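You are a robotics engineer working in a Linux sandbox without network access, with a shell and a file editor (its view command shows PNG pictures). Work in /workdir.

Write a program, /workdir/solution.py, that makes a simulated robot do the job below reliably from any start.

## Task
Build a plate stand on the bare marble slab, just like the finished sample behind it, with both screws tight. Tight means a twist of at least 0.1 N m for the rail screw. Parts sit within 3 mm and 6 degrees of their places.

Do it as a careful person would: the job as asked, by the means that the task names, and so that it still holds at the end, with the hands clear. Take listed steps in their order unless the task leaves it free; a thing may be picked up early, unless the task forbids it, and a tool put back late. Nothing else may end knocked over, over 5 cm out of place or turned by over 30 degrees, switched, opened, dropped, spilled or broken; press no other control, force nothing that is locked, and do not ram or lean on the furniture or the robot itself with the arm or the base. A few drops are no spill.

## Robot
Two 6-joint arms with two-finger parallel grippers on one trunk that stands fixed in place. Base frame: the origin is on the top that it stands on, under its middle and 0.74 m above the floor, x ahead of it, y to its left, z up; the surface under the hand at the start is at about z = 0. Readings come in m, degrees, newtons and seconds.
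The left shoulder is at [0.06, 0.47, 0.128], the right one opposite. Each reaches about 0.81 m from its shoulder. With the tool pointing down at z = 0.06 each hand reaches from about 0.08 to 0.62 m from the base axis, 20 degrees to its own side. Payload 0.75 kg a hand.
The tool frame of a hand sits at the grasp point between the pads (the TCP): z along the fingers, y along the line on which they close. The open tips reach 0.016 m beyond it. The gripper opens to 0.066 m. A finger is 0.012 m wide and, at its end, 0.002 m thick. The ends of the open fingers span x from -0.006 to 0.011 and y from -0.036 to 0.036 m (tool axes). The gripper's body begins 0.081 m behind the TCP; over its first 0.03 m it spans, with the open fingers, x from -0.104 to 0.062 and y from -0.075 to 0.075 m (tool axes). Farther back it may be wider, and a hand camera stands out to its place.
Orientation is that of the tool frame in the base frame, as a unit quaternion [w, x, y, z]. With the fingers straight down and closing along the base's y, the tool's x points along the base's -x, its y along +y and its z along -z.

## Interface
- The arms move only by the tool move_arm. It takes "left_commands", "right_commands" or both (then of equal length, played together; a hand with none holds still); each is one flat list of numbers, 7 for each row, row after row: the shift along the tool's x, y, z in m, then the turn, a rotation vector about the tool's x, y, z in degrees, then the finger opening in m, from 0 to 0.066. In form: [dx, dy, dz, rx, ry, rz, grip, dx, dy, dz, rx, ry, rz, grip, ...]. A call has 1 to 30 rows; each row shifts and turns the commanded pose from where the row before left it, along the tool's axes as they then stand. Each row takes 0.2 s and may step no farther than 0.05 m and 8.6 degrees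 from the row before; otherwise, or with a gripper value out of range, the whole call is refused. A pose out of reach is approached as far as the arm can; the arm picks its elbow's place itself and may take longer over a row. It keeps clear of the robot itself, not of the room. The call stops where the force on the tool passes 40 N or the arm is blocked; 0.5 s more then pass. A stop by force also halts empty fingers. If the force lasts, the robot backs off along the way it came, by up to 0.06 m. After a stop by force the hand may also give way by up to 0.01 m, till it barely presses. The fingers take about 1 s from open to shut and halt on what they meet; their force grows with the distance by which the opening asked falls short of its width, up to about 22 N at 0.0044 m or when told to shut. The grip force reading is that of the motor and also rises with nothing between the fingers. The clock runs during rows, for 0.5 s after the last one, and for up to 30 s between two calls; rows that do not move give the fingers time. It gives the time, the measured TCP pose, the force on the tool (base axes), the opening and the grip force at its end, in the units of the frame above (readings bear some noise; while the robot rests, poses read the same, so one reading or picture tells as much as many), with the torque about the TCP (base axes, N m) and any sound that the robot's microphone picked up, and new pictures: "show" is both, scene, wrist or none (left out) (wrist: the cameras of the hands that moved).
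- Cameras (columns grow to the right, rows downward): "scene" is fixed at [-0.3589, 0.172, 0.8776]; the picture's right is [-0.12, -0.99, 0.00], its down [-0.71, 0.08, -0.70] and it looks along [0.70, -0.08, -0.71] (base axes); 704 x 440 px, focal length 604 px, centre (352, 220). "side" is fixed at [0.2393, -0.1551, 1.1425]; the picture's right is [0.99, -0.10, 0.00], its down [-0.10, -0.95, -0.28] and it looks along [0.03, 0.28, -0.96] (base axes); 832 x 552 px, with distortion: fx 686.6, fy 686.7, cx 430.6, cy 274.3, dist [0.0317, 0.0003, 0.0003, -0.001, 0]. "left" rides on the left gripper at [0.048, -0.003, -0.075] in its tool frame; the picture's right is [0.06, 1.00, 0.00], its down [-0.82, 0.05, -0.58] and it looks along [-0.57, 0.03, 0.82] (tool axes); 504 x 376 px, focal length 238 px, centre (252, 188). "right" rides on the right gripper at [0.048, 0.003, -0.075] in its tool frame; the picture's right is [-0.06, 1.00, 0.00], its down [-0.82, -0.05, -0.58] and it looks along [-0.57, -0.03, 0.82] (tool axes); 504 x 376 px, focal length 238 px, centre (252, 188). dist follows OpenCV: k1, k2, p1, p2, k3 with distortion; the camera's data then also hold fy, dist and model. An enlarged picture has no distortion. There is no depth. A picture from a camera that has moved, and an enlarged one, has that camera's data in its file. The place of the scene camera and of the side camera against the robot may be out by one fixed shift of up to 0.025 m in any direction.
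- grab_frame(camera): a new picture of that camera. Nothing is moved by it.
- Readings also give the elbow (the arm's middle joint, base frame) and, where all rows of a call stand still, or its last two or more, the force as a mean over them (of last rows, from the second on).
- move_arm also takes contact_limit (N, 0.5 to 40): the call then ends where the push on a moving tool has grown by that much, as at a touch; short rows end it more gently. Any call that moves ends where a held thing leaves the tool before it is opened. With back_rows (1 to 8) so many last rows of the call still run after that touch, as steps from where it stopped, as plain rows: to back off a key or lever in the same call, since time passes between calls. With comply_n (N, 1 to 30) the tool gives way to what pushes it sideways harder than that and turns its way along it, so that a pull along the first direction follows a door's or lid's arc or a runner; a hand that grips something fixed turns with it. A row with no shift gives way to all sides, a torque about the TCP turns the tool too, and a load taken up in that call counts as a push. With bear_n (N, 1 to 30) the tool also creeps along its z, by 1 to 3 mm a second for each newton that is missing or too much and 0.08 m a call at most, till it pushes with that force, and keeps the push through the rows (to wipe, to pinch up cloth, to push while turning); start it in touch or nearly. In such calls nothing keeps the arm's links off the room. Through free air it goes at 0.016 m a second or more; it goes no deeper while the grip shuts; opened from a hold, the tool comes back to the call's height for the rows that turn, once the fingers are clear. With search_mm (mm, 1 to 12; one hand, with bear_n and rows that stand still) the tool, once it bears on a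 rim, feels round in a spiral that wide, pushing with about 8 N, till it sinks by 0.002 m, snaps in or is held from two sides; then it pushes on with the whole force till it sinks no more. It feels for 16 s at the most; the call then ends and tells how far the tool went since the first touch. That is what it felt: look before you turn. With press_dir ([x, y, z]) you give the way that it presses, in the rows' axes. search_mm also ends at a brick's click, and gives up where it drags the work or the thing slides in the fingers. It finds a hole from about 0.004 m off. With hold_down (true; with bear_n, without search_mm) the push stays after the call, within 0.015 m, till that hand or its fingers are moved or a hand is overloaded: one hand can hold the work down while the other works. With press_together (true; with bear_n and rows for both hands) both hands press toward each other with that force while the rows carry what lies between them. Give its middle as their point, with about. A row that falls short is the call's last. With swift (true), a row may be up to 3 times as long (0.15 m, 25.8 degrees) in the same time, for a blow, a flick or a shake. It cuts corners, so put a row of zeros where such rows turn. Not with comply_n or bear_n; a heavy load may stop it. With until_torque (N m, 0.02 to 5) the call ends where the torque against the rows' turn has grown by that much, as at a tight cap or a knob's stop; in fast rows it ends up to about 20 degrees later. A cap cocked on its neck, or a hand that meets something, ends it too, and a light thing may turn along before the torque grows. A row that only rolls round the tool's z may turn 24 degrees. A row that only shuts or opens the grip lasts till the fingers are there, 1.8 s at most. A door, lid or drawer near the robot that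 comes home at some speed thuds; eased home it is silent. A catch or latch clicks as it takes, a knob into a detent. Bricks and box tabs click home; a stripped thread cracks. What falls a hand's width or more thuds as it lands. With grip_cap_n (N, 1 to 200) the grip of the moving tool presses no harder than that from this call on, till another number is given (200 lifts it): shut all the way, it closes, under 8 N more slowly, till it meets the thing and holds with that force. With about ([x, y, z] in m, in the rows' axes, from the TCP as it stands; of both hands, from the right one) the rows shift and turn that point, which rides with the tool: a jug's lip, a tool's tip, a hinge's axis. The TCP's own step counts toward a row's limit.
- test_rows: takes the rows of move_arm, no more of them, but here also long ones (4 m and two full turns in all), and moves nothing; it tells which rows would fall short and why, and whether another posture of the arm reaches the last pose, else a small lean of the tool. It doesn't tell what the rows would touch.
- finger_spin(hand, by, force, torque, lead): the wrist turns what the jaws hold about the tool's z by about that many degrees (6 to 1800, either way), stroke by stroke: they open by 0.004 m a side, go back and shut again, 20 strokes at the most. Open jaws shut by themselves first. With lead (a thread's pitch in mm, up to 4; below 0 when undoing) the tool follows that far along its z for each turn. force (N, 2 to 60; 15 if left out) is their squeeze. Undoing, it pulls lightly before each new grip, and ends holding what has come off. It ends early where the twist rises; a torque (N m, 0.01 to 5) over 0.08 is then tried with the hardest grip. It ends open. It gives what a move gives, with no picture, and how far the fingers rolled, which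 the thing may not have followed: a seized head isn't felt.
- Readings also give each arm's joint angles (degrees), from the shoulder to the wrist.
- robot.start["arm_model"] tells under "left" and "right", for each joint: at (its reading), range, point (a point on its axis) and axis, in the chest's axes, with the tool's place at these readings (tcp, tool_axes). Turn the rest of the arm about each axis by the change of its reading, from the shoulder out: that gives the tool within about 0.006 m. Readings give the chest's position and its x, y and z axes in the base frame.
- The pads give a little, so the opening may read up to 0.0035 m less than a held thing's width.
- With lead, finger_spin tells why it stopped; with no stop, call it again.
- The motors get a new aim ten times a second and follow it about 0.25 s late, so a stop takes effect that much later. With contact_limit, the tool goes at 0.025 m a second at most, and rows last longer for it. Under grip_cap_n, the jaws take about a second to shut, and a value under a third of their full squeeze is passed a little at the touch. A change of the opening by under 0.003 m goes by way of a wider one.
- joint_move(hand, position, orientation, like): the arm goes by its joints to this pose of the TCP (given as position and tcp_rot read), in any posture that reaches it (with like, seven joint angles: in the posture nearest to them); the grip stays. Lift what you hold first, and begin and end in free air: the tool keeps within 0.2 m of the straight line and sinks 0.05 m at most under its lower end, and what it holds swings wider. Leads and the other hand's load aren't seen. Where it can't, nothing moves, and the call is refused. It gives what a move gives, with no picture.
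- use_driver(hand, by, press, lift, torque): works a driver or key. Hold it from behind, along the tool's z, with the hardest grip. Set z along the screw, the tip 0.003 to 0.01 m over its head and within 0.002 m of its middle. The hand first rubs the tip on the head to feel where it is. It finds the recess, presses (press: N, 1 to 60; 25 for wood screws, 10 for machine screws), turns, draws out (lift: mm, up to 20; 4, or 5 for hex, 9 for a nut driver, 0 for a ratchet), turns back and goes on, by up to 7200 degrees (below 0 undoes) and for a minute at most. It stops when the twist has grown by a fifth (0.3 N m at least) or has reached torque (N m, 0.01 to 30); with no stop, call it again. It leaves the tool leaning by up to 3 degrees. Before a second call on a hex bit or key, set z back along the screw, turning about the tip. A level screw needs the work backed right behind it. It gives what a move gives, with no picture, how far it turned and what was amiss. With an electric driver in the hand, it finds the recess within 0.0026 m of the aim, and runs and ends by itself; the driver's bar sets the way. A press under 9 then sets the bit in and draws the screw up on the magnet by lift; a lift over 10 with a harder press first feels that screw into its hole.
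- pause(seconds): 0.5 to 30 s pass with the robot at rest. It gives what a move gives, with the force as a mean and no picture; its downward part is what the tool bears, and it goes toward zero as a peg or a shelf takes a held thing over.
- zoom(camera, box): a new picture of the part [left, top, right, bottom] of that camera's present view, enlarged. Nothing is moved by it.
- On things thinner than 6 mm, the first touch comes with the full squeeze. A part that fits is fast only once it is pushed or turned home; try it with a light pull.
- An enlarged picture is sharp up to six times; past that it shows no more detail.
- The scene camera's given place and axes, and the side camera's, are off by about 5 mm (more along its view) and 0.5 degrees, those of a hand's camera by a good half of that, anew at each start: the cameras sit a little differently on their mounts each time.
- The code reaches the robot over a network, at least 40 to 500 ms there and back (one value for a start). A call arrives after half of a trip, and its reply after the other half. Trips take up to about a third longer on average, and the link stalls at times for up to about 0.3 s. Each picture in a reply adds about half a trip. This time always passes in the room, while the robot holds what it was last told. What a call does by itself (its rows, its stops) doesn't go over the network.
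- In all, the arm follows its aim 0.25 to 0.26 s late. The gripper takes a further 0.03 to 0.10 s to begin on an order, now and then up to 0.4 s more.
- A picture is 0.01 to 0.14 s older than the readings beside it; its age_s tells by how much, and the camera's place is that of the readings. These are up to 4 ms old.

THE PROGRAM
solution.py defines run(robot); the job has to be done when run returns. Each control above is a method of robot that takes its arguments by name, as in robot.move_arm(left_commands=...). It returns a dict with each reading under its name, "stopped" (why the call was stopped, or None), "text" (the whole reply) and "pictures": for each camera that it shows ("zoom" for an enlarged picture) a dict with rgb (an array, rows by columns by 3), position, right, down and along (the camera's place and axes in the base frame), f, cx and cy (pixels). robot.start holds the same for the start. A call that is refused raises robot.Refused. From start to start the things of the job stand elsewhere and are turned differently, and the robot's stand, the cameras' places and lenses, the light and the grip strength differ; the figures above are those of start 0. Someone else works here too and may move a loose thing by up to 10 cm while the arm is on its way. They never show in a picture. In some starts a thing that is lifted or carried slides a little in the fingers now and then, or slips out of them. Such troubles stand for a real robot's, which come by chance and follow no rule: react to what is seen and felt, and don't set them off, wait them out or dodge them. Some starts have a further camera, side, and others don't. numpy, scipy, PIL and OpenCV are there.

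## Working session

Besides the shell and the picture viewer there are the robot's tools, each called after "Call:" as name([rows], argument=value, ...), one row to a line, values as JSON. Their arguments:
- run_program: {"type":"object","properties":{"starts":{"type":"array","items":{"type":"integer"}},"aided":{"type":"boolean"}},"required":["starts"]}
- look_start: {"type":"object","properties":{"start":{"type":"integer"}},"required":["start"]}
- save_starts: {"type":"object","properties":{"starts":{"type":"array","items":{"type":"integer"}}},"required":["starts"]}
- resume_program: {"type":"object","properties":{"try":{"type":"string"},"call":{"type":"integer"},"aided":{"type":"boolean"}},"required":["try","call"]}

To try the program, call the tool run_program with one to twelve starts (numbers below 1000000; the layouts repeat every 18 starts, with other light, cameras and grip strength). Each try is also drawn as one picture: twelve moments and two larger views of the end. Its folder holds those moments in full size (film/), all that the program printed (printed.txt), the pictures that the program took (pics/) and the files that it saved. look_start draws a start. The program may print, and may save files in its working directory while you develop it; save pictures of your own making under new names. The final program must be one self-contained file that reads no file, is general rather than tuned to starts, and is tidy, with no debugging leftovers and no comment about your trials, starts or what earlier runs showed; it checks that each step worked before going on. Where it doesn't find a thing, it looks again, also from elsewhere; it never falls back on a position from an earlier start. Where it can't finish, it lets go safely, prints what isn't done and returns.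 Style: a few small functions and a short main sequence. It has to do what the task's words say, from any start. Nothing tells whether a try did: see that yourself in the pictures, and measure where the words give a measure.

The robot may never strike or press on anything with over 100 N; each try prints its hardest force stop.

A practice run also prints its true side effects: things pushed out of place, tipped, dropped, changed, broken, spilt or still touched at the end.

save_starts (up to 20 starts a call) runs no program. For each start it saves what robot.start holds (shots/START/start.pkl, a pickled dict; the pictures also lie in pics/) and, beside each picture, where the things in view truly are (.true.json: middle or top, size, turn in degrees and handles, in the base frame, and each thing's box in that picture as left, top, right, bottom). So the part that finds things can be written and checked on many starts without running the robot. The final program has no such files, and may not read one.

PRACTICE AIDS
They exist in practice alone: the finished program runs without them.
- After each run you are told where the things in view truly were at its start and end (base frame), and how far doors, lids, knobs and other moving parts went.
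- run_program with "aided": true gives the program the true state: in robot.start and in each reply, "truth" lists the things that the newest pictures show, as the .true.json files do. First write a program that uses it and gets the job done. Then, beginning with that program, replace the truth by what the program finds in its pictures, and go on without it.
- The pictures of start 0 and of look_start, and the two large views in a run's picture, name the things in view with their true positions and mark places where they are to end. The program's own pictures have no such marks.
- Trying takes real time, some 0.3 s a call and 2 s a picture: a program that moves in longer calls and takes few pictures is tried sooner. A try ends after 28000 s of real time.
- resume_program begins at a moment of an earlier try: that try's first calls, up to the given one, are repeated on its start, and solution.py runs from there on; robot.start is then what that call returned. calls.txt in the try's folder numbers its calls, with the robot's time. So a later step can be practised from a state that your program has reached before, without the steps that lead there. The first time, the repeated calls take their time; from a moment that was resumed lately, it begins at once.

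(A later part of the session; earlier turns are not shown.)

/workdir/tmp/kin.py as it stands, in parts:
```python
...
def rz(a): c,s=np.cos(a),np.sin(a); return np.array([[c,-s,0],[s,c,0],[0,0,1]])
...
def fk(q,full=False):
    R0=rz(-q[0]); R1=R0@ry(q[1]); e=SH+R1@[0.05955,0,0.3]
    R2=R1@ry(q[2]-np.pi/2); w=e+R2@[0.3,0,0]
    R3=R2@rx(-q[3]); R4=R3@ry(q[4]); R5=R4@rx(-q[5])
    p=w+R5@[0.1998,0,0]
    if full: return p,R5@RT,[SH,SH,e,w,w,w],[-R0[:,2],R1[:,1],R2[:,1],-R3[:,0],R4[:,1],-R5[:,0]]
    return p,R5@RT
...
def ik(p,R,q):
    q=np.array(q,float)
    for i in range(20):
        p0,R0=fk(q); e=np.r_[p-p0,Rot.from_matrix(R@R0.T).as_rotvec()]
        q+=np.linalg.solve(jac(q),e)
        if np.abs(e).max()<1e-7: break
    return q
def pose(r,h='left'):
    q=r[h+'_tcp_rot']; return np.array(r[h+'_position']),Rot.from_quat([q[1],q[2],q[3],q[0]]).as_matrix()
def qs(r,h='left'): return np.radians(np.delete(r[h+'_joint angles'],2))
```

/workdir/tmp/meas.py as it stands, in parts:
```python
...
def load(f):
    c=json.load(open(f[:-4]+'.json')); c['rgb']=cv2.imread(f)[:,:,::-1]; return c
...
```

View /workdir/tmp/b.png

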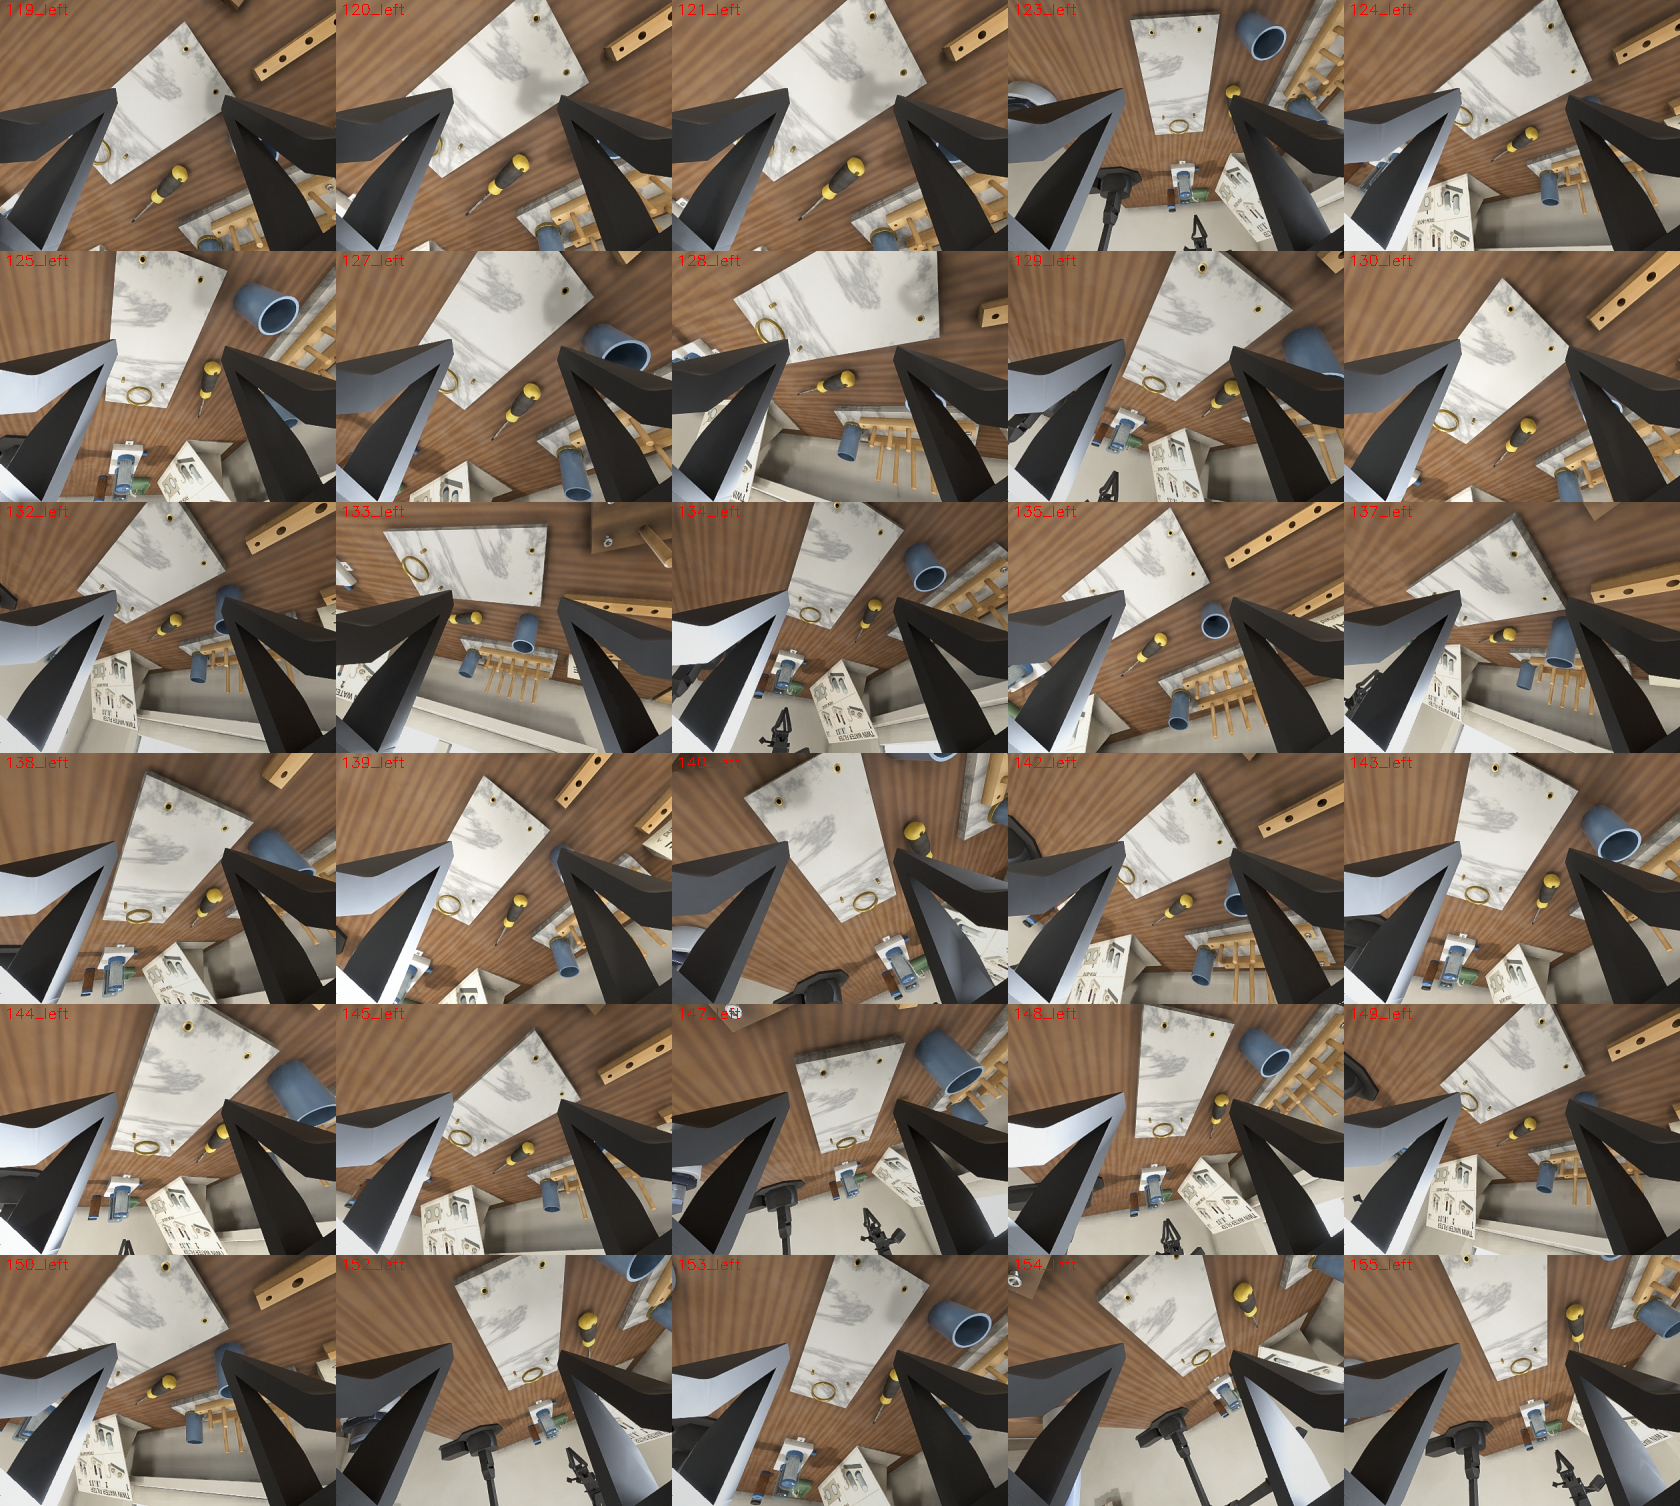

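```bash
cd /workdir; cat > tmp/ef.py <<'E'
import numpy as np,cv2
from scipy.spatial.transform import Rotation as Rot
from scipy.ndimage import map_coordinates
def T(R=np.eye(3),p=(0,0,0)):
    M=np.eye(4);M[:3,:3]=R;M[:3,3]=p;return M
def expm(x): return T(Rot.from_rotvec(x[3:]).as_matrix(),x[:3])
def logm(M): return np.r_[M[:3,3],Rot.from_matrix(M[:3,:3]).as_rotvec()]
inv=np.linalg.inv
def app(M,P): return P@M[:3,:3].T+M[:3,3]
class View:
    def __init__(s,c,mask=None):
        R=np.array([c['right'],c['down'],c['along']]).T; u,_,v=np.linalg.svd(R)
        s.T=T(u@v,c['position']); s.f=c['f']; s.c=np.array([c['cx'],c['cy']])-.5; s.rgb=np.ascontiguousarray(c['rgb'])
        x=cv2.GaussianBlur(s.rgb.astype('f'),(0,0),0.7)
        s.ch=np.stack([x.mean(2)/128,(x[...,0]-x[...,2])/64]); s.mask=np.ones(x.shape[:2],bool) if mask is None else mask
    def px(s,P): return P[...,:2]/P[...,2:]*s.f+s.c
def line(a,b,out,w,step=0.004):
    a,b=np.array(a,float),np.array(b,float);n=max(2,int(np.linalg.norm(b-a)/step)); t=(np.arange(n)[:,None]+.5)/n
    return np.c_[a+t*(b-a),np.tile(np.r_[(b-a)/np.linalg.norm(b-a),out,w],(n,1))]
def circle(c,r,w,n=16):
    a=np.arange(n)*2*np.pi/n; o=np.c_[np.cos(a),np.sin(a),0*a]
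    return np.c_[c+r*o,-o[:,1],o[:,0],0*a,o,np.tile(w,(n,1))]
def rect(a,b,z,w,step=0.004):
    return np.vstack([line((-a,-b,z),(a,-b,z),(0,-1,0),w,step),line((-a,b,z),(a,b,z),(0,1,0),w,step),line((-a,-b,z),(-a,b,z),(-1,0,0),w,step),line((a,-b,z),(a,b,z),(1,0,0),w,step)])
def find(v,M,E,reach):
    P=app(M,E[:,:3]); ok=P[:,2]>0.02; P[~ok,2]=1
    u=v.px(P); t=v.px(P+1e-4*E[:,3:6]@M[:3,:3].T)-u; o=v.px(P+1e-4*E[:,6:9]@M[:3,:3].T)-u
    n=np.c_[t[:,1],-t[:,0]]/np.linalg.norm(t,axis=1)[:,None]; n*=np.sign((n*o).sum(1))[:,None]
    s=np.arange(-reach-1,reach+1.01,.5); X=u[:,None]+s[None,:,None]*n[:,None]
    pr=sum(E[:,9+k,None]*map_coordinates(v.ch[k],[X[...,1],X[...,0]],order=1) for k in range(2))
    m=map_coordinates(v.mask.astype('u1'),[X[...,1],X[...,0]],order=0)>0
    g=(pr[:,2:]-pr[:,:-2])*(m[:,2:]&m[:,:-2]); s=s[1:-1]
    i=np.argmax(g[:,1:-1]*np.exp(-.5*(s[1:-1]/reach)**2),1)+1; k=np.arange(len(i))
    a,b,c=g[k,i-1],g[k,i],g[k,i+1]; ok&=(b>0.03)&(b>=a)&(b>=c)&(a!=0)&(c!=0)&m[:,m.shape[1]//2]
    d=s[i]+.25*(a-c)/np.minimum(a-2*b+c,-1e-9)
    return ok,u+d[:,None]*n,n,b,m[:,m.shape[1]//2]
def fit(v,M,E,reaches,sig=(.03,.1)):
    M0=M.copy()
    for reach in reaches:
        ok,U,n,b,vis=find(v,M,E,reach)
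        for sc in (reach/2,reach/4,reach/6):
            P=app(M,E[ok,:3]); r=((v.px(P)-U[ok])*n[ok]).sum(1)
            g=np.c_[n[ok],-(n[ok]*P[:,:2]).sum(1)/P[:,2]]*v.f/P[:,2:]
            J=np.c_[g,np.cross(P,g)]; w=1/(1+(r/max(sc,.3))**2)**2/max(sc,.3)**2
            W=np.diag(np.repeat(1/np.array(sig)**2,3)); H=J.T@(J*w[:,None])+W
            M=expm(-np.linalg.solve(H,J.T@(w*r)+W@logm(M@inv(M0))))@M
    return M,r,ok,U,vis,H
def draw(v,M,E,k=2):
    im=cv2.resize(v.rgb[:,:,::-1],None,fx=k,fy=k,interpolation=cv2.INTER_CUBIC)
    P=app(M,E[:,:3]); u=(v.px(P[P[:,2]>.02])+.5)*k-.5
    for p in u[np.abs(u).max(1)<4000]: cv2.circle(im,tuple((p*8).astype(int)),8,(0,0,255),-1,cv2.LINE_AA,3)
    return im
def slab(ri=0.003,ro=0.0048,rr=0.0295,rn=0.0265,h=0.026,xi=.042,yi=.134,yr=-.12):
    return np.vstack([rect(.075,.155,.02,(-1,0))]+[circle((x,yi,.02),ri,(1,0)) for x in(-xi,xi)]+[circle((x,yi,.02),ro,(0,-1)) for x in(-xi,xi)])
def openmask():
    m=np.ones((376,504),'u1')
    cv2.fillPoly(m,[np.array(p) for p in([(0,172),(178,124),(186,155),(95,376),(0,376)],[(504,192),(334,134),(324,165),(400,376),(504,376)])],0); return m>0
E
cat > tmp/an2.py <<'E'
import pickle,sys; sys.path.insert(0,'tmp')
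from kin import *
from ef import *
np.set_printoptions(suppress=True,linewidth=200)
E=slab(); 
for s,S in [(0,T(p=(0.35,0,0))),(5,T(p=(0.35,0,0)))]:
    st,log=pickle.load(open(f'runs/003_start{s}/log.pkl','rb'))
    ims=[];out=[]
    for tag,p,R,r in log:
        if tag!='view': continue
        v=View(r['pictures']['left'],openmask())
        M,res,ok,U,vis,H=fit(v,inv(v.T)@S,E,[30,30,20,10,6,4,3,2])
        C=S@inv(M); pm,Rm=pose(r); G=T(Rm,pm)
        Gt=C@inv(v.T)@G
        e=np.r_[(Gt[:3,3]-pm)*1000,Rot.from_matrix(Gt[:3,:3]@Rm.T).as_rotvec(degrees=True)]
        sd=np.sqrt(np.diag(inv(H)))*[1000,1000,1000,57,57,57]
        print(e.round(1),ok.sum(),vis.sum(),np.median(abs(res)).round(2),sd.round(2),r['left_joint angles'])
        ims.append(draw(v,M,E,1)); out.append((r,v.T,M,H,np.median(abs(res))))
    cv2.imwrite(f'tmp/f{s}.png',np.vstack([np.hstack(ims[i*4:i*4+4]) for i in range(2)]))
    pickle.dump(out,open(f'tmp/pnp{s}.pkl','wb'))
E
python3 tmp/an2.py
```

```text
[1.1 3.8 4.4 0.2 2.8 3.1] 203 213 0.08 [1.31 1.17 0.23 0.22 0.24 0.1 ] [48.7, 44.9, 0.0, 25.6, 10.0, 124.7, 7.9]
[-0.   3.8  3.6  0.   2.6  3.2] 206 222 0.08 [0.64 0.8  0.15 0.16 0.13 0.06] [54.2, 52.8, 0.0, 14.7, 3.3, 123.9, 13.1]
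[1.  3.6 2.  0.1 2.8 3.3] 194 219 0.08 [0.57 0.75 0.15 0.16 0.12 0.06] [54.1, 52.6, 0.0, 16.9, 3.1, 122.4, 13.0]
[-2.8  1.6  1.6 -1.3  3.6  3.9] 262 292 0.13 [1.06 0.43 0.15 0.06 0.12 0.13] [45.0, 1.4, 0.0, 82.4, 4.7, 83.2, -55.5]
[ 0.2  1.8  2.  -0.9  4.1  4.2] 222 247 0.08 [0.61 1.64 0.12 0.26 0.09 0.14] [57.8, 8.1, 0.0, 80.5, 0.2, 81.1, 13.6]
[-2.   2.7  0.8 -1.2  3.4  4.5] 206 227 0.1 [0.69 0.45 0.13 0.08 0.11 0.09] [56.0, 14.6, 0.0, 75.2, -6.4, 82.4, -25.2]
[-0.5  2.2  3.8 -0.4  3.2  3.6] 172 185 0.06 [1.15 0.64 0.27 0.14 0.19 0.13] [49.5, 36.6, 0.0, 43.0, 6.4, 103.8, -3.7]
[ 1.1  0.5  4.  -1.3  4.5  4.2] 173 188 0.09 [0.43 0.69 0.21 0.14 0.08 0.05] [50.5, 10.1, 0.0, 88.7, 9.2, 63.9, 17.3]
[-1.  -0.1  4.1 -1.   4.2  4.4] 212 239 0.08 [0.33 0.4  0.09 0.07 0.06 0.08] [47.2, 3.7, 0.0, 100.1, 14.7, 62.6, -27.0]
[-2.1  1.2  2.4 -0.7  3.   4.5] 197 208 0.07 [1.04 1.04 0.14 0.2  0.2  0.13] [51.5, 17.4, 0.0, 76.8, 0.7, 90.0, -4.7]
[-0.2 -0.5  2.  -1.7  4.4  4. ] 236 250 0.07 [0.39 0.61 0.14 0.1  0.05 0.08] [44.6, -8.1, 0.0, 106.3, 9.6, 60.2, -8.5]
[ 0.1  2.4  0.  -1.5  4.2  4.3] 230 263 0.15 [0.57 0.69 0.22 0.11 0.09 0.03] [61.7, -9.6, 0.0, 103.7, -6.5, 64.7, 50.7]
[-2.1  1.3  1.3 -1.3  4.   3.9] 209 231 0.08 [1.08 0.92 0.19 0.13 0.12 0.16] [50.8, 0.7, 0.0, 84.2, 2.2, 79.1, -20.3]
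[-0.9  3.5  3.1 -0.3  2.6  2.9] 228 244 0.09 [1.3  2.32 1.08 0.41 0.17 0.13] [43.6, 38.6, 0.0, 23.2, 7.6, 125.4, 8.7]
[ 1.2 -0.   2.2 -1.9  4.8  4.5] 235 253 0.08 [0.21 0.42 0.17 0.07 0.05 0.05] [47.0, -14.0, 0.0, 128.4, 13.1, 36.3, -3.8]
[-0.7  2.9 -0.3 -1.3  3.8  5.4] 236 264 0.09 [0.25 0.31 0.15 0.06 0.05 0.05] [59.8, -0.9, 0.0, 111.5, -10.5, 52.1, -10.9]
[-3.2  2.2  1.  -0.7  2.4  3.9] 220 231 0.08 [1.89 1.41 0.24 0.23 0.29 0.17] [52.6, 21.2, 0.0, 57.3, -3.2, 105.8, -9.4]
[-1.2  3.9 -0.1 -1.3  3.5  5.1] 236 260 0.08 [0.55 0.32 0.1  0.06 0.09 0.09] [55.9, 8.0, 0.0, 91.1, -9.4, 64.6, -63.9]
[-3.4 -0.6  4.4 -0.8  3.1  3.6] 216 233 0.07 [0.96 1.26 0.2  0.2  0.13 0.17] [38.9, 9.2, 0.0, 79.7, 17.4, 90.4, -5.9]
[-2.6  1.   2.2 -1.   3.6  4.4] 209 230 0.1 [0.81 0.49 0.15 0.09 0.13 0.12] [49.8, 12.8, 0.0, 78.8, 1.6, 80.9, -25.5]
[ 0.4  2.5  0.6 -1.1  4.2  5.2] 241 271 0.08 [0.22 0.33 0.11 0.06 0.04 0.06] [60.0, -1.1, 0.0, 111.4, -5.9, 47.4, -12.2]
[-2.3  1.9 -0.1 -1.   3.6  4.4] 198 219 0.07 [0.41 1.08 0.28 0.16 0.07 0.09] [60.7, -1.6, 0.0, 95.4, -1.8, 74.2, 11.0]
[ 0.1  0.8  0.9 -1.9  4.5  4.7] 261 292 0.1 [0.31 0.22 0.17 0.04 0.05 0.07] [45.4, -16.9, 0.0, 129.8, 8.8, 36.2, -63.6]
[-1.5  3.1 -1.8 -1.4  4.1  4.5] 258 292 0.11 [0.6  0.54 0.15 0.08 0.08 0.09] [61.5, -9.7, 0.0, 102.7, -10.8, 65.4, -22.9]
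[-1.2  0.2  3.6 -1.3  4.2  3.7] 243 261 0.07 [0.47 0.89 0.18 0.13 0.06 0.1 ] [44.6, -1.7, 0.0, 90.8, 13.0, 75.5, -2.3]
[-0.2  1.4  0.3 -1.7  4.   4.9] 210 233 0.11 [0.45 0.57 0.1  0.11 0.08 0.1 ] [53.7, -2.4, 0.0, 108.7, -4.1, 50.9, 6.9]
[-1.7  1.4  0.8 -1.6  4.3  4.5] 219 241 0.09 [0.51 0.24 0.2  0.04 0.07 0.1 ] [48.2, -12.4, 0.0, 116.2, 8.2, 49.6, -73.1]
[-1.2  3.2  1.5 -0.6  3.4  4.1] 253 270 0.07 [0.63 0.73 0.11 0.11 0.1  0.08] [59.4, 18.0, 0.0, 64.8, -2.9, 93.3, -14.4]
[ 0.2  0.4  2.6 -2.1  4.6  4. ] 228 250 0.07 [0.46 0.34 0.19 0.06 0.05 0.1 ] [39.0, -12.8, 0.0, 117.6, 22.2, 46.3, -103.2]
[-2.1  2.8  0.7 -1.6  4.2  4.1] 191 207 0.04 [1.   0.37 0.24 0.06 0.11 0.16] [51.2, -2.9, 0.0, 95.1, 2.5, 64.3, -61.0]
[-3.9  4.7 -0.1  0.2 -0.5  2.2] 186 216 0.08 [1.22 1.12 0.21 0.21 0.22 0.1 ] [49.0, 45.5, 0.0, 24.6, 9.8, 125.3, 8.2]
[-2.9  4.7  0.1 -0.2 -0.3  2.2] 185 222 0.09 [0.73 0.99 0.17 0.2  0.14 0.07] [54.7, 52.4, 0.0, 15.3, 2.8, 123.1, 13.5]
[-2.5  4.5  0.1 -0.2 -0.3  2.2] 169 217 0.08 [0.68 0.84 0.15 0.18 0.14 0.07] [54.7, 52.7, 0.0, 17.2, 2.7, 122.2, 13.5]
[ 2.6  1.6 -1.2 -0.8  1.1  2.3] 245 292 0.09 [0.96 0.42 0.14 0.06 0.12 0.12] [45.6, 1.2, 0.0, 83.3, 4.3, 82.5, -54.8]
[ 2.8  2.8  1.6 -0.5  1.8  2.4] 209 245 0.11 [0.74 2.02 0.13 0.31 0.11 0.17] [58.5, 7.8, 0.0, 80.9, -0.1, 80.8, 13.9]
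[ 1.6  3.2 -0.4 -0.9  0.8  2.4] 183 222 0.09 [0.75 0.45 0.14 0.08 0.12 0.1 ] [56.8, 14.3, 0.0, 75.8, -6.7, 82.2, -24.3]
[-2.8  3.8 -0.3 -0.1 -0.2  2.4] 166 181 0.07 [1.35 0.79 0.32 0.18 0.24 0.16] [49.8, 34.8, 0.0, 46.5, 6.1, 101.9, -3.4]
[-1.1  1.9 -0.4 -0.5  1.2  2.3] 167 188 0.07 [0.38 0.61 0.17 0.13 0.07 0.04] [51.0, 9.9, 0.0, 89.3, 8.8, 63.6, 18.1]
[ 1.   1.7 -0.8 -0.4  1.2  2.4] 207 234 0.11 [0.32 0.39 0.09 0.07 0.06 0.08] [47.6, 3.5, 0.0, 100.8, 14.3, 61.9, -26.2]
[ 0.4  3.2  0.3 -0.3  0.7  2.4] 191 211 0.09 [1.06 1.   0.14 0.2  0.21 0.14] [51.9, 17.4, 0.0, 76.9, 0.6, 90.1, -3.9]
[-1.3  1.4 -2.5 -0.7  0.8  2.4] 212 248 0.09 [0.6  0.7  0.14 0.12 0.08 0.12] [45.1, -8.3, 0.0, 106.7, 9.2, 60.0, -7.7]
[-2.   1.9 -2.  -0.9  1.   2.3] 210 264 0.09 [0.57 0.72 0.22 0.11 0.09 0.03] [62.5, -9.8, 0.0, 103.7, -7.1, 65.0, 51.6]
[ 3.8  2.6 -0.5 -0.8  1.5  2.3] 196 219 0.09 [1.21 1.01 0.24 0.15 0.14 0.18] [51.2, 0.5, 0.0, 84.4, 2.0, 79.2, -20.0]
[ 1.9  3.8 -1.9  0.1  1.1  2.2] 216 241 0.07 [1.23 2.21 1.06 0.4  0.17 0.12] [44.0, 38.1, 0.0, 24.0, 7.5, 125.3, 9.2]
[-0.2  0.5 -1.6 -0.7  1.3  2.3] 218 251 0.08 [0.29 0.5  0.21 0.09 0.06 0.07] [48.4, -13.6, 0.0, 127.3, 11.2, 37.2, -0.4]
[ 1.3  2.8 -0.1 -1.1  1.   2.6] 233 275 0.1 [0.24 0.31 0.14 0.06 0.05 0.05] [60.4, -0.6, 0.0, 110.9, -10.7, 53.1, -10.1]
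[ 0.1  4.2 -1.2 -0.5  0.3  2.3] 207 231 0.08 [1.93 1.47 0.28 0.25 0.3  0.17] [53.2, 21.1, 0.0, 57.6, -3.4, 105.8, -8.4]
[ 3.6  0.7  0.7 -1.   1.1  2.5] 192 264 0.08 [0.58 0.36 0.1  0.07 0.1  0.09] [56.1, 8.1, 0.0, 91.2, -9.5, 64.9, -63.4]
[-0.7  2.2 -1.1 -0.1  0.8  2.4] 206 233 0.09 [1.07 1.34 0.22 0.22 0.15 0.18] [39.2, 9.2, 0.0, 80.0, 17.3, 90.3, -5.4]
[ 0.6  2.8 -0.7 -0.6  0.8  2.4] 202 232 0.08 [0.76 0.44 0.14 0.08 0.12 0.11] [50.2, 12.4, 0.0, 79.5, 1.4, 81.1, -24.5]
[ 1.4  1.7 -0.2 -0.9  1.2  2.5] 234 271 0.11 [0.24 0.35 0.11 0.06 0.05 0.06] [59.8, -1.6, 0.0, 111.9, -6.0, 47.9, -12.0]
[-0.3  3.  -1.7 -0.7  0.7  2.3] 208 236 0.11 [0.46 1.16 0.28 0.17 0.08 0.1 ] [61.1, -1.6, 0.0, 94.9, -2.2, 74.9, 11.7]
[ 3.3  0.2 -0.2 -1.   1.4  2.2] 244 292 0.08 [0.34 0.22 0.17 0.04 0.05 0.07] [46.3, -17.3, 0.0, 129.7, 7.1, 37.0, -60.6]
[ 2.4  2.6 -1.4 -1.2  1.1  2.2] 240 282 0.09 [0.65 0.53 0.14 0.07 0.08 0.09] [61.9, -8.8, 0.0, 101.5, -10.9, 66.3, -22.4]
[-0.6  2.5 -2.1 -0.5  1.1  2.4] 233 257 0.08 [0.45 0.86 0.18 0.13 0.06 0.09] [45.5, -1.9, 0.0, 91.1, 12.1, 75.3, -0.5]
[-1.   1.9 -1.6 -0.9  0.7  2.4] 204 228 0.08 [0.49 0.6  0.09 0.12 0.08 0.11] [54.5, -2.5, 0.0, 108.9, -4.8, 51.3, 8.4]
[ 3.2 -0.2 -0.1 -0.9  1.4  2.4] 208 248 0.1 [0.55 0.24 0.2  0.05 0.07 0.1 ] [48.8, -12.6, 0.0, 116.5, 7.4, 49.5, -71.2]
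[ 2.2  4.1 -0.5 -0.8  0.8  2.3] 213 263 0.11 [0.75 0.83 0.12 0.13 0.11 0.09] [59.8, 18.4, 0.0, 63.9, -2.8, 94.2, -13.9]
[ 4.2 -1.2  0.7 -0.9  1.9  2.1] 234 269 0.07 [0.43 0.35 0.16 0.06 0.05 0.1 ] [39.4, -13.0, 0.0, 117.9, 21.6, 45.9, -102.0]
[ 3.5  0.8 -0.5 -1.   1.5  2.2] 183 212 0.08 [1.1  0.41 0.24 0.06 0.13 0.17] [51.9, -3.2, 0.0, 95.6, 1.7, 64.3, -59.8]
```

View /workdir/tmp/f0.png

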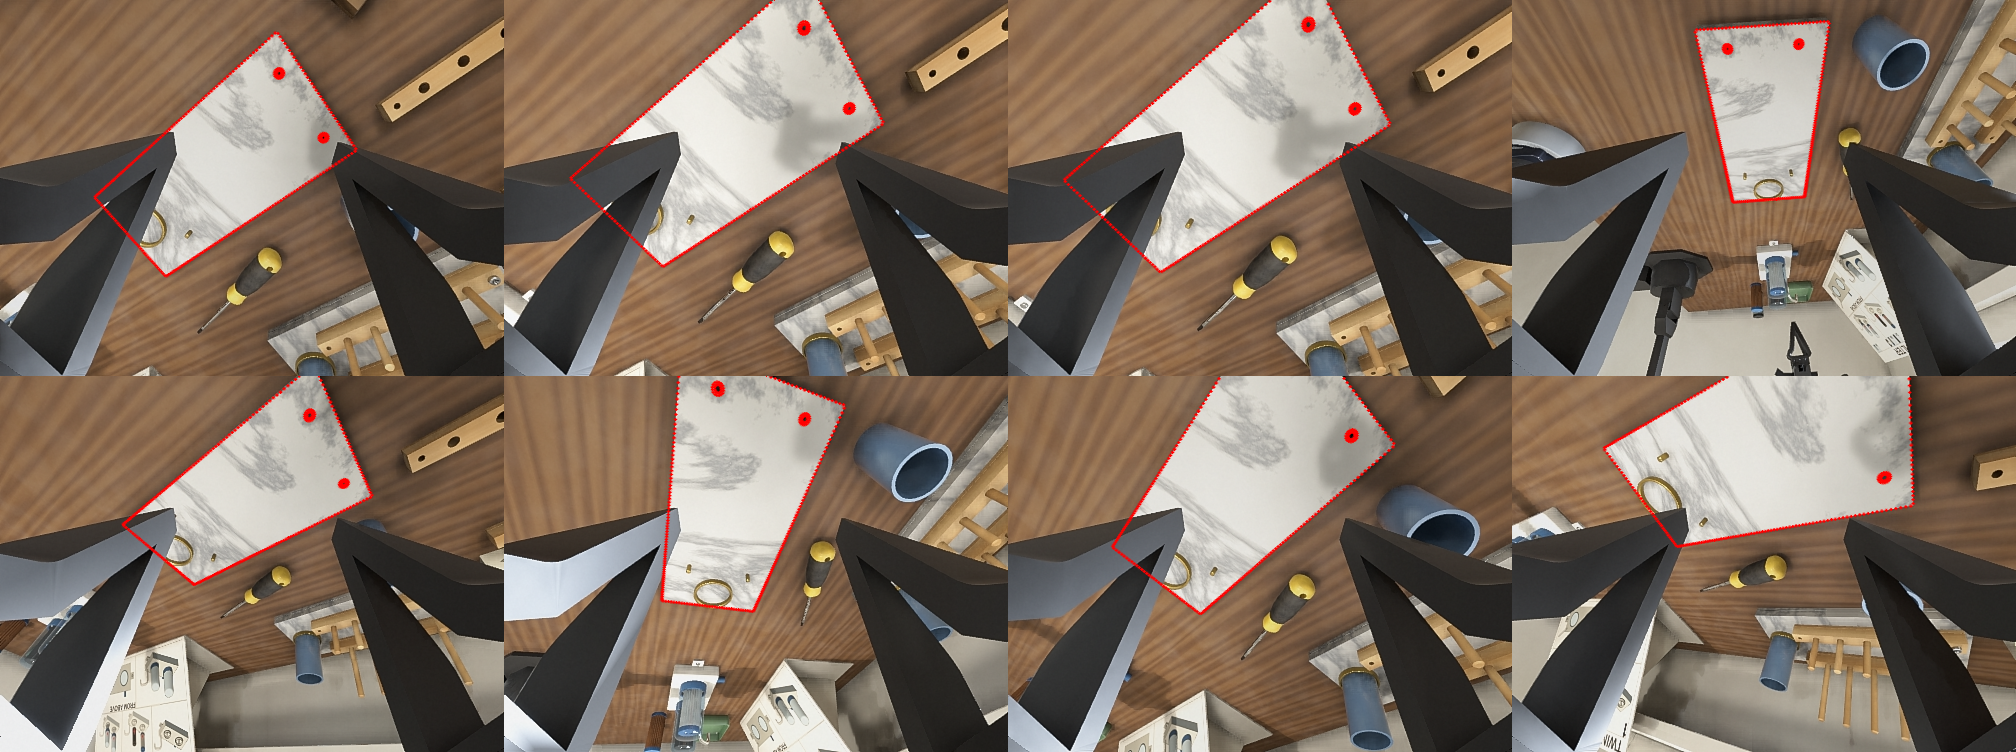

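```bash
cd /workdir; cat > tmp/an3.py <<'E'
import pickle,sys; sys.path.insert(0,'tmp')
from kin import *
from ef import *
from scipy.optimize import least_squares
np.set_printoptions(suppress=True,linewidth=200)
def grav(q):
    p,R,P,A=fk(q,True)
    ms=[(0.8,(P[1]+P[2])/2,1),(0.8,(P[2]+P[3])/2,2),(0.9,(P[3]*.55+p*.45),5)]
    return np.array([sum(m*np.cross(c-P[j],[0,0,-9.8])@A[j] for m,c,k in ms if k>=j) for j in range(6)])
blocks=dict(off=(6,.05),mount=(6,[.003]*3+[.005]*3),slab=(3,[.02,.02,.05]),sag=(6,.01),tool=(6,[.005]*3+[.05]*3),base=(6,[.01]*3+[.05]*3),gain=(6,.02),wrot=(3,.05),sc=(12,.02))
def run(s,use):
    D=pickle.load(open(f'tmp/pnp{s}.pkl','rb'))
    data=[]
    for r,C,M,H,med in D:
        pm,Rm=pose(r); G=T(Rm,pm); data.append((qs(r),C,M,np.linalg.cholesky(inv(inv(H)+np.diag([1e-4**2]*3+[1e-4**2]*3))).T,grav(qs(r))))
    X=np.array([inv(T(*pose(r)[::-1]))@C for r,C,*_ in D]); X0=T(Rot.from_matrix(X[:,:3,:3]).mean().as_matrix(),X[:,:3,3].mean(0))
    sg=np.concatenate([np.broadcast_to(blocks[k][1],blocks[k][0]) for k in use])
    def un(x):
        d={k:np.zeros(v[0]) for k,v in blocks.items()};i=0
        for k in use: d[k]=x[i:i+blocks[k][0]]; i+=blocks[k][0]
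        return d
    def res(x,raw=False):
        d=un(x);o=[]
        for q,C,M,L,g in data:
            G=C@inv(X0); F=T(*fk(q)[::-1]); Ft=T(*fk(q+d['off']+d['sag']*g+d['gain']*(q-[.9,.2,1.4,0,1.3,0])+d['sc'][:6]*np.sin(q)+d['sc'][6:]*np.cos(q))[::-1])
            Gt=expm(d['base'])@Ft@inv(F)@G@expm(d['tool'])
            Gt[:3,:3]=Rot.from_rotvec(d['wrot']).as_matrix()@Gt[:3,:3]
            Ct=Gt@X0@expm(d['mount'])
            S=T(rz(d['slab'][2]),[.35+d['slab'][0],d['slab'][1],0])
            if raw:
                Gm=S@inv(M)@inv(X0@expm(d['mount'])); o.append(np.r_[(Gm-Gt)[:3,3]*1000,Rot.from_matrix(Gm[:3,:3]@Gt[:3,:3].T).as_rotvec(degrees=True)])
            else: o.append(L@logm(M@inv(inv(Ct)@S)))
        return np.array(o) if raw else np.r_[np.ravel(o),x/sg]
    f=least_squares(res,np.zeros(len(sg)),x_scale=sg)
    print(s,use,'chi',np.sqrt(np.mean(f.fun**2)).round(2),'res',res(f.x,True).std(0).round(2))
    for k in use:
        v=un(f.x)[k]; print('     ',k,(v*([1000]*3+[57.3]*3 if k in('mount','tool','base') else [1000,1000,57.3] if k=='slab' else 57.3)).round(2))
    return res(f.x,True)
if __name__=='__main__':
  for use in (['off','mount'],['off','mount','sag'],['off','mount','sag','slab'],['off','mount','sag','slab','tool'],['off','mount','sag','slab','wrot'],['off','mount','sag','slab','tool','base','gain']):
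    for s in (0,5): run(s,use)
E
python3 tmp/an3.py
```

```text
0 ['off', 'mount'] chi 2.72 res [0.67 0.51 0.56 0.12 0.2  0.06]
      off [-1.21 -0.01 -0.46  2.7   1.47  3.19]
      mount [-0.59  0.52  1.12  0.25 -0.18 -0.17]
5 ['off', 'mount'] chi 2.34 res [1.42 0.44 0.78 0.11 0.35 0.06]
      off [-0.07 -0.05 -0.23  0.46  0.29  2.43]
      mount [ 2.45 -3.43  0.24 -0.13 -0.03  0.02]
0 ['off', 'mount', 'sag'] chi 2.61 res [0.67 0.53 0.54 0.12 0.19 0.06]
      off [-1.23  0.02 -0.17  2.72  1.5   3.19]
      mount [-0.71  0.23  1.44  0.24 -0.16 -0.15]
      sag [-0.   -0.01 -0.09  0.21  0.2   0.  ]
5 ['off', 'mount', 'sag'] chi 2.16 res [1.45 0.38 0.8  0.1  0.35 0.06]
      off [-0.08 -0.14 -0.17  0.47  0.31  2.33]
      mount [ 2.27 -3.65  0.83 -0.11  0.03 -0.04]
      sag [-0.   -0.   -0.    0.42  0.    0.  ]
0 ['off', 'mount', 'sag', 'slab'] chi 2.04 res [0.77 0.23 0.51 0.06 0.19 0.05]
      off [-0.74 -0.05  0.09  2.72  1.44  3.79]
      mount [-1.48  0.47  1.81  0.34 -0.12 -0.11]
      sag [ 0.   -0.01 -0.13  0.17  0.22 -0.  ]
      slab [-3.45 -2.52  0.1 ]
5 ['off', 'mount', 'sag', 'slab'] chi 2.1 res [1.45 0.36 0.78 0.09 0.35 0.06]
      off [-0.09  0.04 -0.42  0.47  0.29  2.21]
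      mount [ 2.36 -3.57  0.94 -0.1   0.04 -0.05]
      sag [-0.   -0.01  0.02  0.31  0.03  0.  ]
      slab [ 0.48 -0.69 -0.1 ]
0 ['off', 'mount', 'sag', 'slab', 'tool'] chi 2.0 res [0.77 0.23 0.51 0.06 0.19 0.05]
      off [-0.74 -0.04  0.08  2.72  1.43  2.91]
      mount [-0.44 -0.01  0.48  0.   -0.   -0.01]
      sag [-0.   -0.02 -0.13  0.17  0.22 -0.  ]
      slab [-3.43 -2.54  0.1 ]
      tool [-0.83 -1.17  1.1   0.18  0.32 -0.89]
5 ['off', 'mount', 'sag', 'slab', 'tool'] chi 2.07 res [1.43 0.35 0.78 0.09 0.35 0.06]
      off [-0.09  0.04 -0.42  0.47  0.29  0.81]
      mount [ 0.63 -0.9   0.25  0.01  0.02 -0.01]
      sag [-0.   -0.01  0.02  0.31  0.03 -0.  ]
      slab [ 0.49 -0.7  -0.1 ]
      tool [ 1.77  1.61  2.01 -0.   -0.12 -1.45]
0 ['off', 'mount', 'sag', 'slab', 'wrot'] chi 1.96 res [0.75 0.25 0.52 0.06 0.19 0.05]
      off [-0.78  0.05 -0.09  2.65  1.46  3.78]
      mount [-1.68  0.73  1.6   0.36 -0.1  -0.04]
      sag [ 0.   -0.02 -0.1   0.13  0.17 -0.  ]
      slab [-3.33 -2.54  0.04]
      wrot [-0.13  0.12 -0.06]
5 ['off', 'mount', 'sag', 'slab', 'wrot'] chi 2.03 res [1.45 0.34 0.76 0.08 0.35 0.06]
      off [-0.08 -0.07 -0.37  0.39  0.23  2.1 ]
      mount [ 2.17 -3.87  1.2  -0.14  0.09 -0.03]
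      sag [-0.   -0.01  0.02  0.3   0.12  0.  ]
      slab [ 0.41 -0.64 -0.08]
      wrot [0.03 0.24 0.12]
0 ['off', 'mount', 'sag', 'slab', 'tool', 'base', 'gain'] chi 1.65 res [0.72 0.22 0.51 0.05 0.18 0.04]
      off [-0.67  0.5  -0.03  2.64  1.41  3.91]
      mount [-0.44  0.01  0.36  0.   -0.01  0.  ]
      sag [-0.   -0.08 -0.07  0.13  0.16  0.  ]
      slab [-3.46 -0.91  0.  ]
      tool [-0.65 -1.19  0.79  0.15  0.28  0.28]
      base [ 0.87  0.23  2.72 -0.23  0.16  0.11]
      gain [-0.03  0.29 -0.11 -0.1  -0.05 -0.08]
5 ['off', 'mount', 'sag', 'slab', 'tool', 'base', 'gain'] chi 1.54 res [1.32 0.32 0.67 0.07 0.35 0.05]
      off [-0.04  0.27  0.42  0.43 -0.01 -0.31]
      mount [ 0.59 -1.02  0.32  0.01  0.02 -0.02]
      sag [ 0.   -0.06 -0.12 -0.14  0.34  0.  ]
      slab [ 0.42 -0.24 -0.1 ]
      tool [ 1.95  1.45  2.36 -0.07 -0.17 -2.42]
      base [-0.11  0.06  3.36 -0.01  0.31  0.13]
      gain [-0.19 -0.18 -0.39 -0.45 -0.22 -0.08]
```

```bash
cd /workdir; cat > tmp/an4.py <<'E'
import sys; sys.path.insert(0,'tmp')
from an3 import *
for s in (0,5):
    r=run(s,['off','mount','slab'])
    D=pickle.load(open(f'tmp/pnp{s}.pkl','rb'))
    for i in np.argsort([d[0]['left_joint angles'][6] for d in D]):
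        print(r[i].round(1),D[i][0]['left_joint angles'],D[i][1][:3,3].round(3))
E
python3 tmp/an4.py | tail -33
```

```text
      off [-0.08 -0.05 -0.24  0.46  0.26  2.28]
      mount [ 2.56 -3.37  0.48 -0.11 -0.02 -0.02]
      slab [ 0.24 -0.3  -0.09]
[ 1.1 -0.1  0.1  0.   0.3  0. ] [39.4, -13.0, 0.0, 117.9, 21.6, 45.9, -102.0] [0.335 0.262 0.241]
[ 0.4 -0.2 -0.  -0.   0.1  0.1] [48.8, -12.6, 0.0, 116.5, 7.4, 49.5, -71.2] [0.295 0.248 0.239]
[0.8 0.1 0.6 0.  0.3 0. ] [56.1, 8.1, 0.0, 91.2, -9.5, 64.9, -63.4] [0.34  0.165 0.25 ]
[ 0.5 -0.3  0.2  0.1  0.1 -0. ] [46.3, -17.3, 0.0, 129.7, 7.1, 37.0, -60.6] [0.278 0.284 0.194]
[ 1.1  0.2 -0.3 -0.1  0.3 -0. ] [51.9, -3.2, 0.0, 95.6, 1.7, 64.3, -59.8] [0.316 0.204 0.293]
[ 1.1  0.2 -0.6 -0.1  0.2  0. ] [45.6, 1.2, 0.0, 83.3, 4.3, 82.5, -54.8] [0.335 0.23  0.326]
[ 0.7 -0.   0.4  0.   0.2  0. ] [47.6, 3.5, 0.0, 100.8, 14.3, 61.9, -26.2] [0.29  0.199 0.218]
[ 0.2  0.3  0.1 -0.1  0.3 -0.1] [50.2, 12.4, 0.0, 79.5, 1.4, 81.1, -24.5] [0.323 0.177 0.269]
[ 0.6  0.5  0.2 -0.1  0.3 -0. ] [56.8, 14.3, 0.0, 75.8, -6.7, 82.2, -24.3] [0.309 0.15  0.278]
[ 0.9  0.5 -0.7 -0.1  0.2 -0.1] [61.9, -8.8, 0.0, 101.5, -10.9, 66.3, -22.4] [0.245 0.211 0.293]
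[ 3.5  0.2  0.5 -0.   0.7 -0. ] [51.2, 0.5, 0.0, 84.4, 2.0, 79.2, -20.0] [0.288 0.203 0.322]
[ 1.9  1.   0.2 -0.2  0.4 -0.1] [59.8, 18.4, 0.0, 63.9, -2.8, 94.2, -13.9] [0.28  0.124 0.308]
[ 0.  -0.3  1.   0.1  0.2  0. ] [59.8, -1.6, 0.0, 111.9, -6.0, 47.9, -12.0] [0.247 0.191 0.194]
[ 0.   0.4  0.8 -0.1  0.2  0.1] [60.4, -0.6, 0.0, 110.9, -10.7, 53.1, -10.1] [0.248 0.199 0.195]
[ 0.8  0.6 -0.8 -0.1  0.2 -0.1] [53.2, 21.1, 0.0, 57.6, -3.4, 105.8, -8.4] [0.309 0.156 0.326]
[-0.8 -0.6 -1.   0.1 -0.2  0. ] [45.1, -8.3, 0.0, 106.7, 9.2, 60.0, -7.7] [0.27  0.236 0.258]
[ 1.2 -0.2 -0.3 -0.   0.1  0.1] [39.2, 9.2, 0.0, 80.0, 17.3, 90.3, -5.4] [0.318 0.216 0.3  ]
[ 1.4  0.   0.8 -0.1  0.6 -0.1] [51.9, 17.4, 0.0, 76.9, 0.6, 90.1, -3.9] [0.3   0.164 0.254]
[-1.7  0.4  0.1  0.  -0.5 -0. ] [49.8, 34.8, 0.0, 46.5, 6.1, 101.9, -3.4] [0.349 0.11  0.265]
[ 0.8  0.3 -0.8  0.   0.1  0.1] [45.5, -1.9, 0.0, 91.1, 12.1, 75.3, -0.5] [0.275 0.209 0.306]
[ 0.1 -0.9  0.3  0.2  0.   0. ] [48.4, -13.6, 0.0, 127.3, 11.2, 37.2, -0.4] [0.23  0.244 0.184]
[-2.   0.6 -0.2 -0.1 -0.5 -0. ] [49.0, 45.5, 0.0, 24.6, 9.8, 125.3, 8.2] [0.345 0.11  0.293]
[-0.9 -0.5  0.   0.1 -0.1  0. ] [54.5, -2.5, 0.0, 108.9, -4.8, 51.3, 8.4] [0.258 0.196 0.213]
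[ 4.3 -0.2 -1.6  0.1  1.   0. ] [44.0, 38.1, 0.0, 24.0, 7.5, 125.3, 9.2] [0.359 0.154 0.352]
[ 0.6  0.2 -0.5 -0.1 -0.  -0.1] [61.1, -1.6, 0.0, 94.9, -2.2, 74.9, 11.7] [0.214 0.177 0.281]
[-0.7  0.4  0.  -0.2 -0.2 -0. ] [54.7, 52.7, 0.0, 17.2, 2.7, 122.2, 13.5] [0.327 0.064 0.255]
[-1.2  0.6  0.2 -0.2 -0.3 -0. ] [54.7, 52.4, 0.0, 15.3, 2.8, 123.1, 13.5] [0.325 0.066 0.265]
[ 4.2 -0.1  2.8  0.1  1.1  0. ] [58.5, 7.8, 0.0, 80.9, -0.1, 80.8, 13.9] [0.246 0.141 0.293]
[ 0.7 -0.1  1.   0.1  0.2 -0.1] [51.0, 9.9, 0.0, 89.3, 8.8, 63.6, 18.1] [0.284 0.135 0.238]
[ 0.5  0.  -0.1  0.   0.1 -0.1] [62.5, -9.8, 0.0, 103.7, -7.1, 65.0, 51.6] [0.19  0.171 0.284]
```

```bash
cd /workdir; cat tmp/kin.py > solution.py; cat >> solution.py <<'E'
import pickle
def ori(yaw,pitch,roll=0):
    return Rot.from_euler('z',yaw,degrees=True).as_matrix()@Rot.from_euler('y',-pitch,degrees=True).as_matrix()@Rot.from_euler('x',roll,degrees=True).as_matrix()@np.diag([-1.,1,-1])
def run(robot):
    r=robot.start; log=[]
    cmd=ik(*pose(r),qs(r))
    def go(path,tag):
        nonlocal cmd
        rows=[]
        for q in path:
            p0,R0=fk(cmd);p1,R1=fk(q); cmd=np.array(q)
            rows+=[*(R0.T@(p1-p0)),*Rot.from_matrix(R0.T@R1).as_rotvec(degrees=True),0.066]
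        r=robot.move_arm(left_commands=[float(x) for x in rows],show='none'); r.pop('truth',0)
        log.append((tag,cmd.copy(),r))
        if r['stopped']: print(r['stopped'])
    rng=np.random.default_rng(1)
    for k,(P,y,pi) in enumerate([((0.3,0.3,0.2),-30,0),((0.1,0.3,0.17),-90,0),((0.31,0.13,0.12),-90,0),((0.39,-0.045,0.12),-70,25),((0.55,0.3,0.17),0,15)]):
        q0=ik(np.array(P),ori(y,pi),np.radians([np.degrees(np.arctan2(.47-P[1],P[0]-.06)),10,90,0,80,0]))
        n=int(np.degrees(abs(q0-cmd).max())/4)+2
        go([cmd+(q0-cmd)*(i+1)/n for i in range(n)],('to',k))
        for i in range(36):
            q=q0+np.radians(rng.uniform(-1.6,1.6,6))
            go([q],('step',k))
            if i%6==5: go([q],('hold',k)); go([q]*10,('hold',k))
    pickle.dump((robot.start,log),open('log.pkl','wb'))
E
```

```text
(no output)
```

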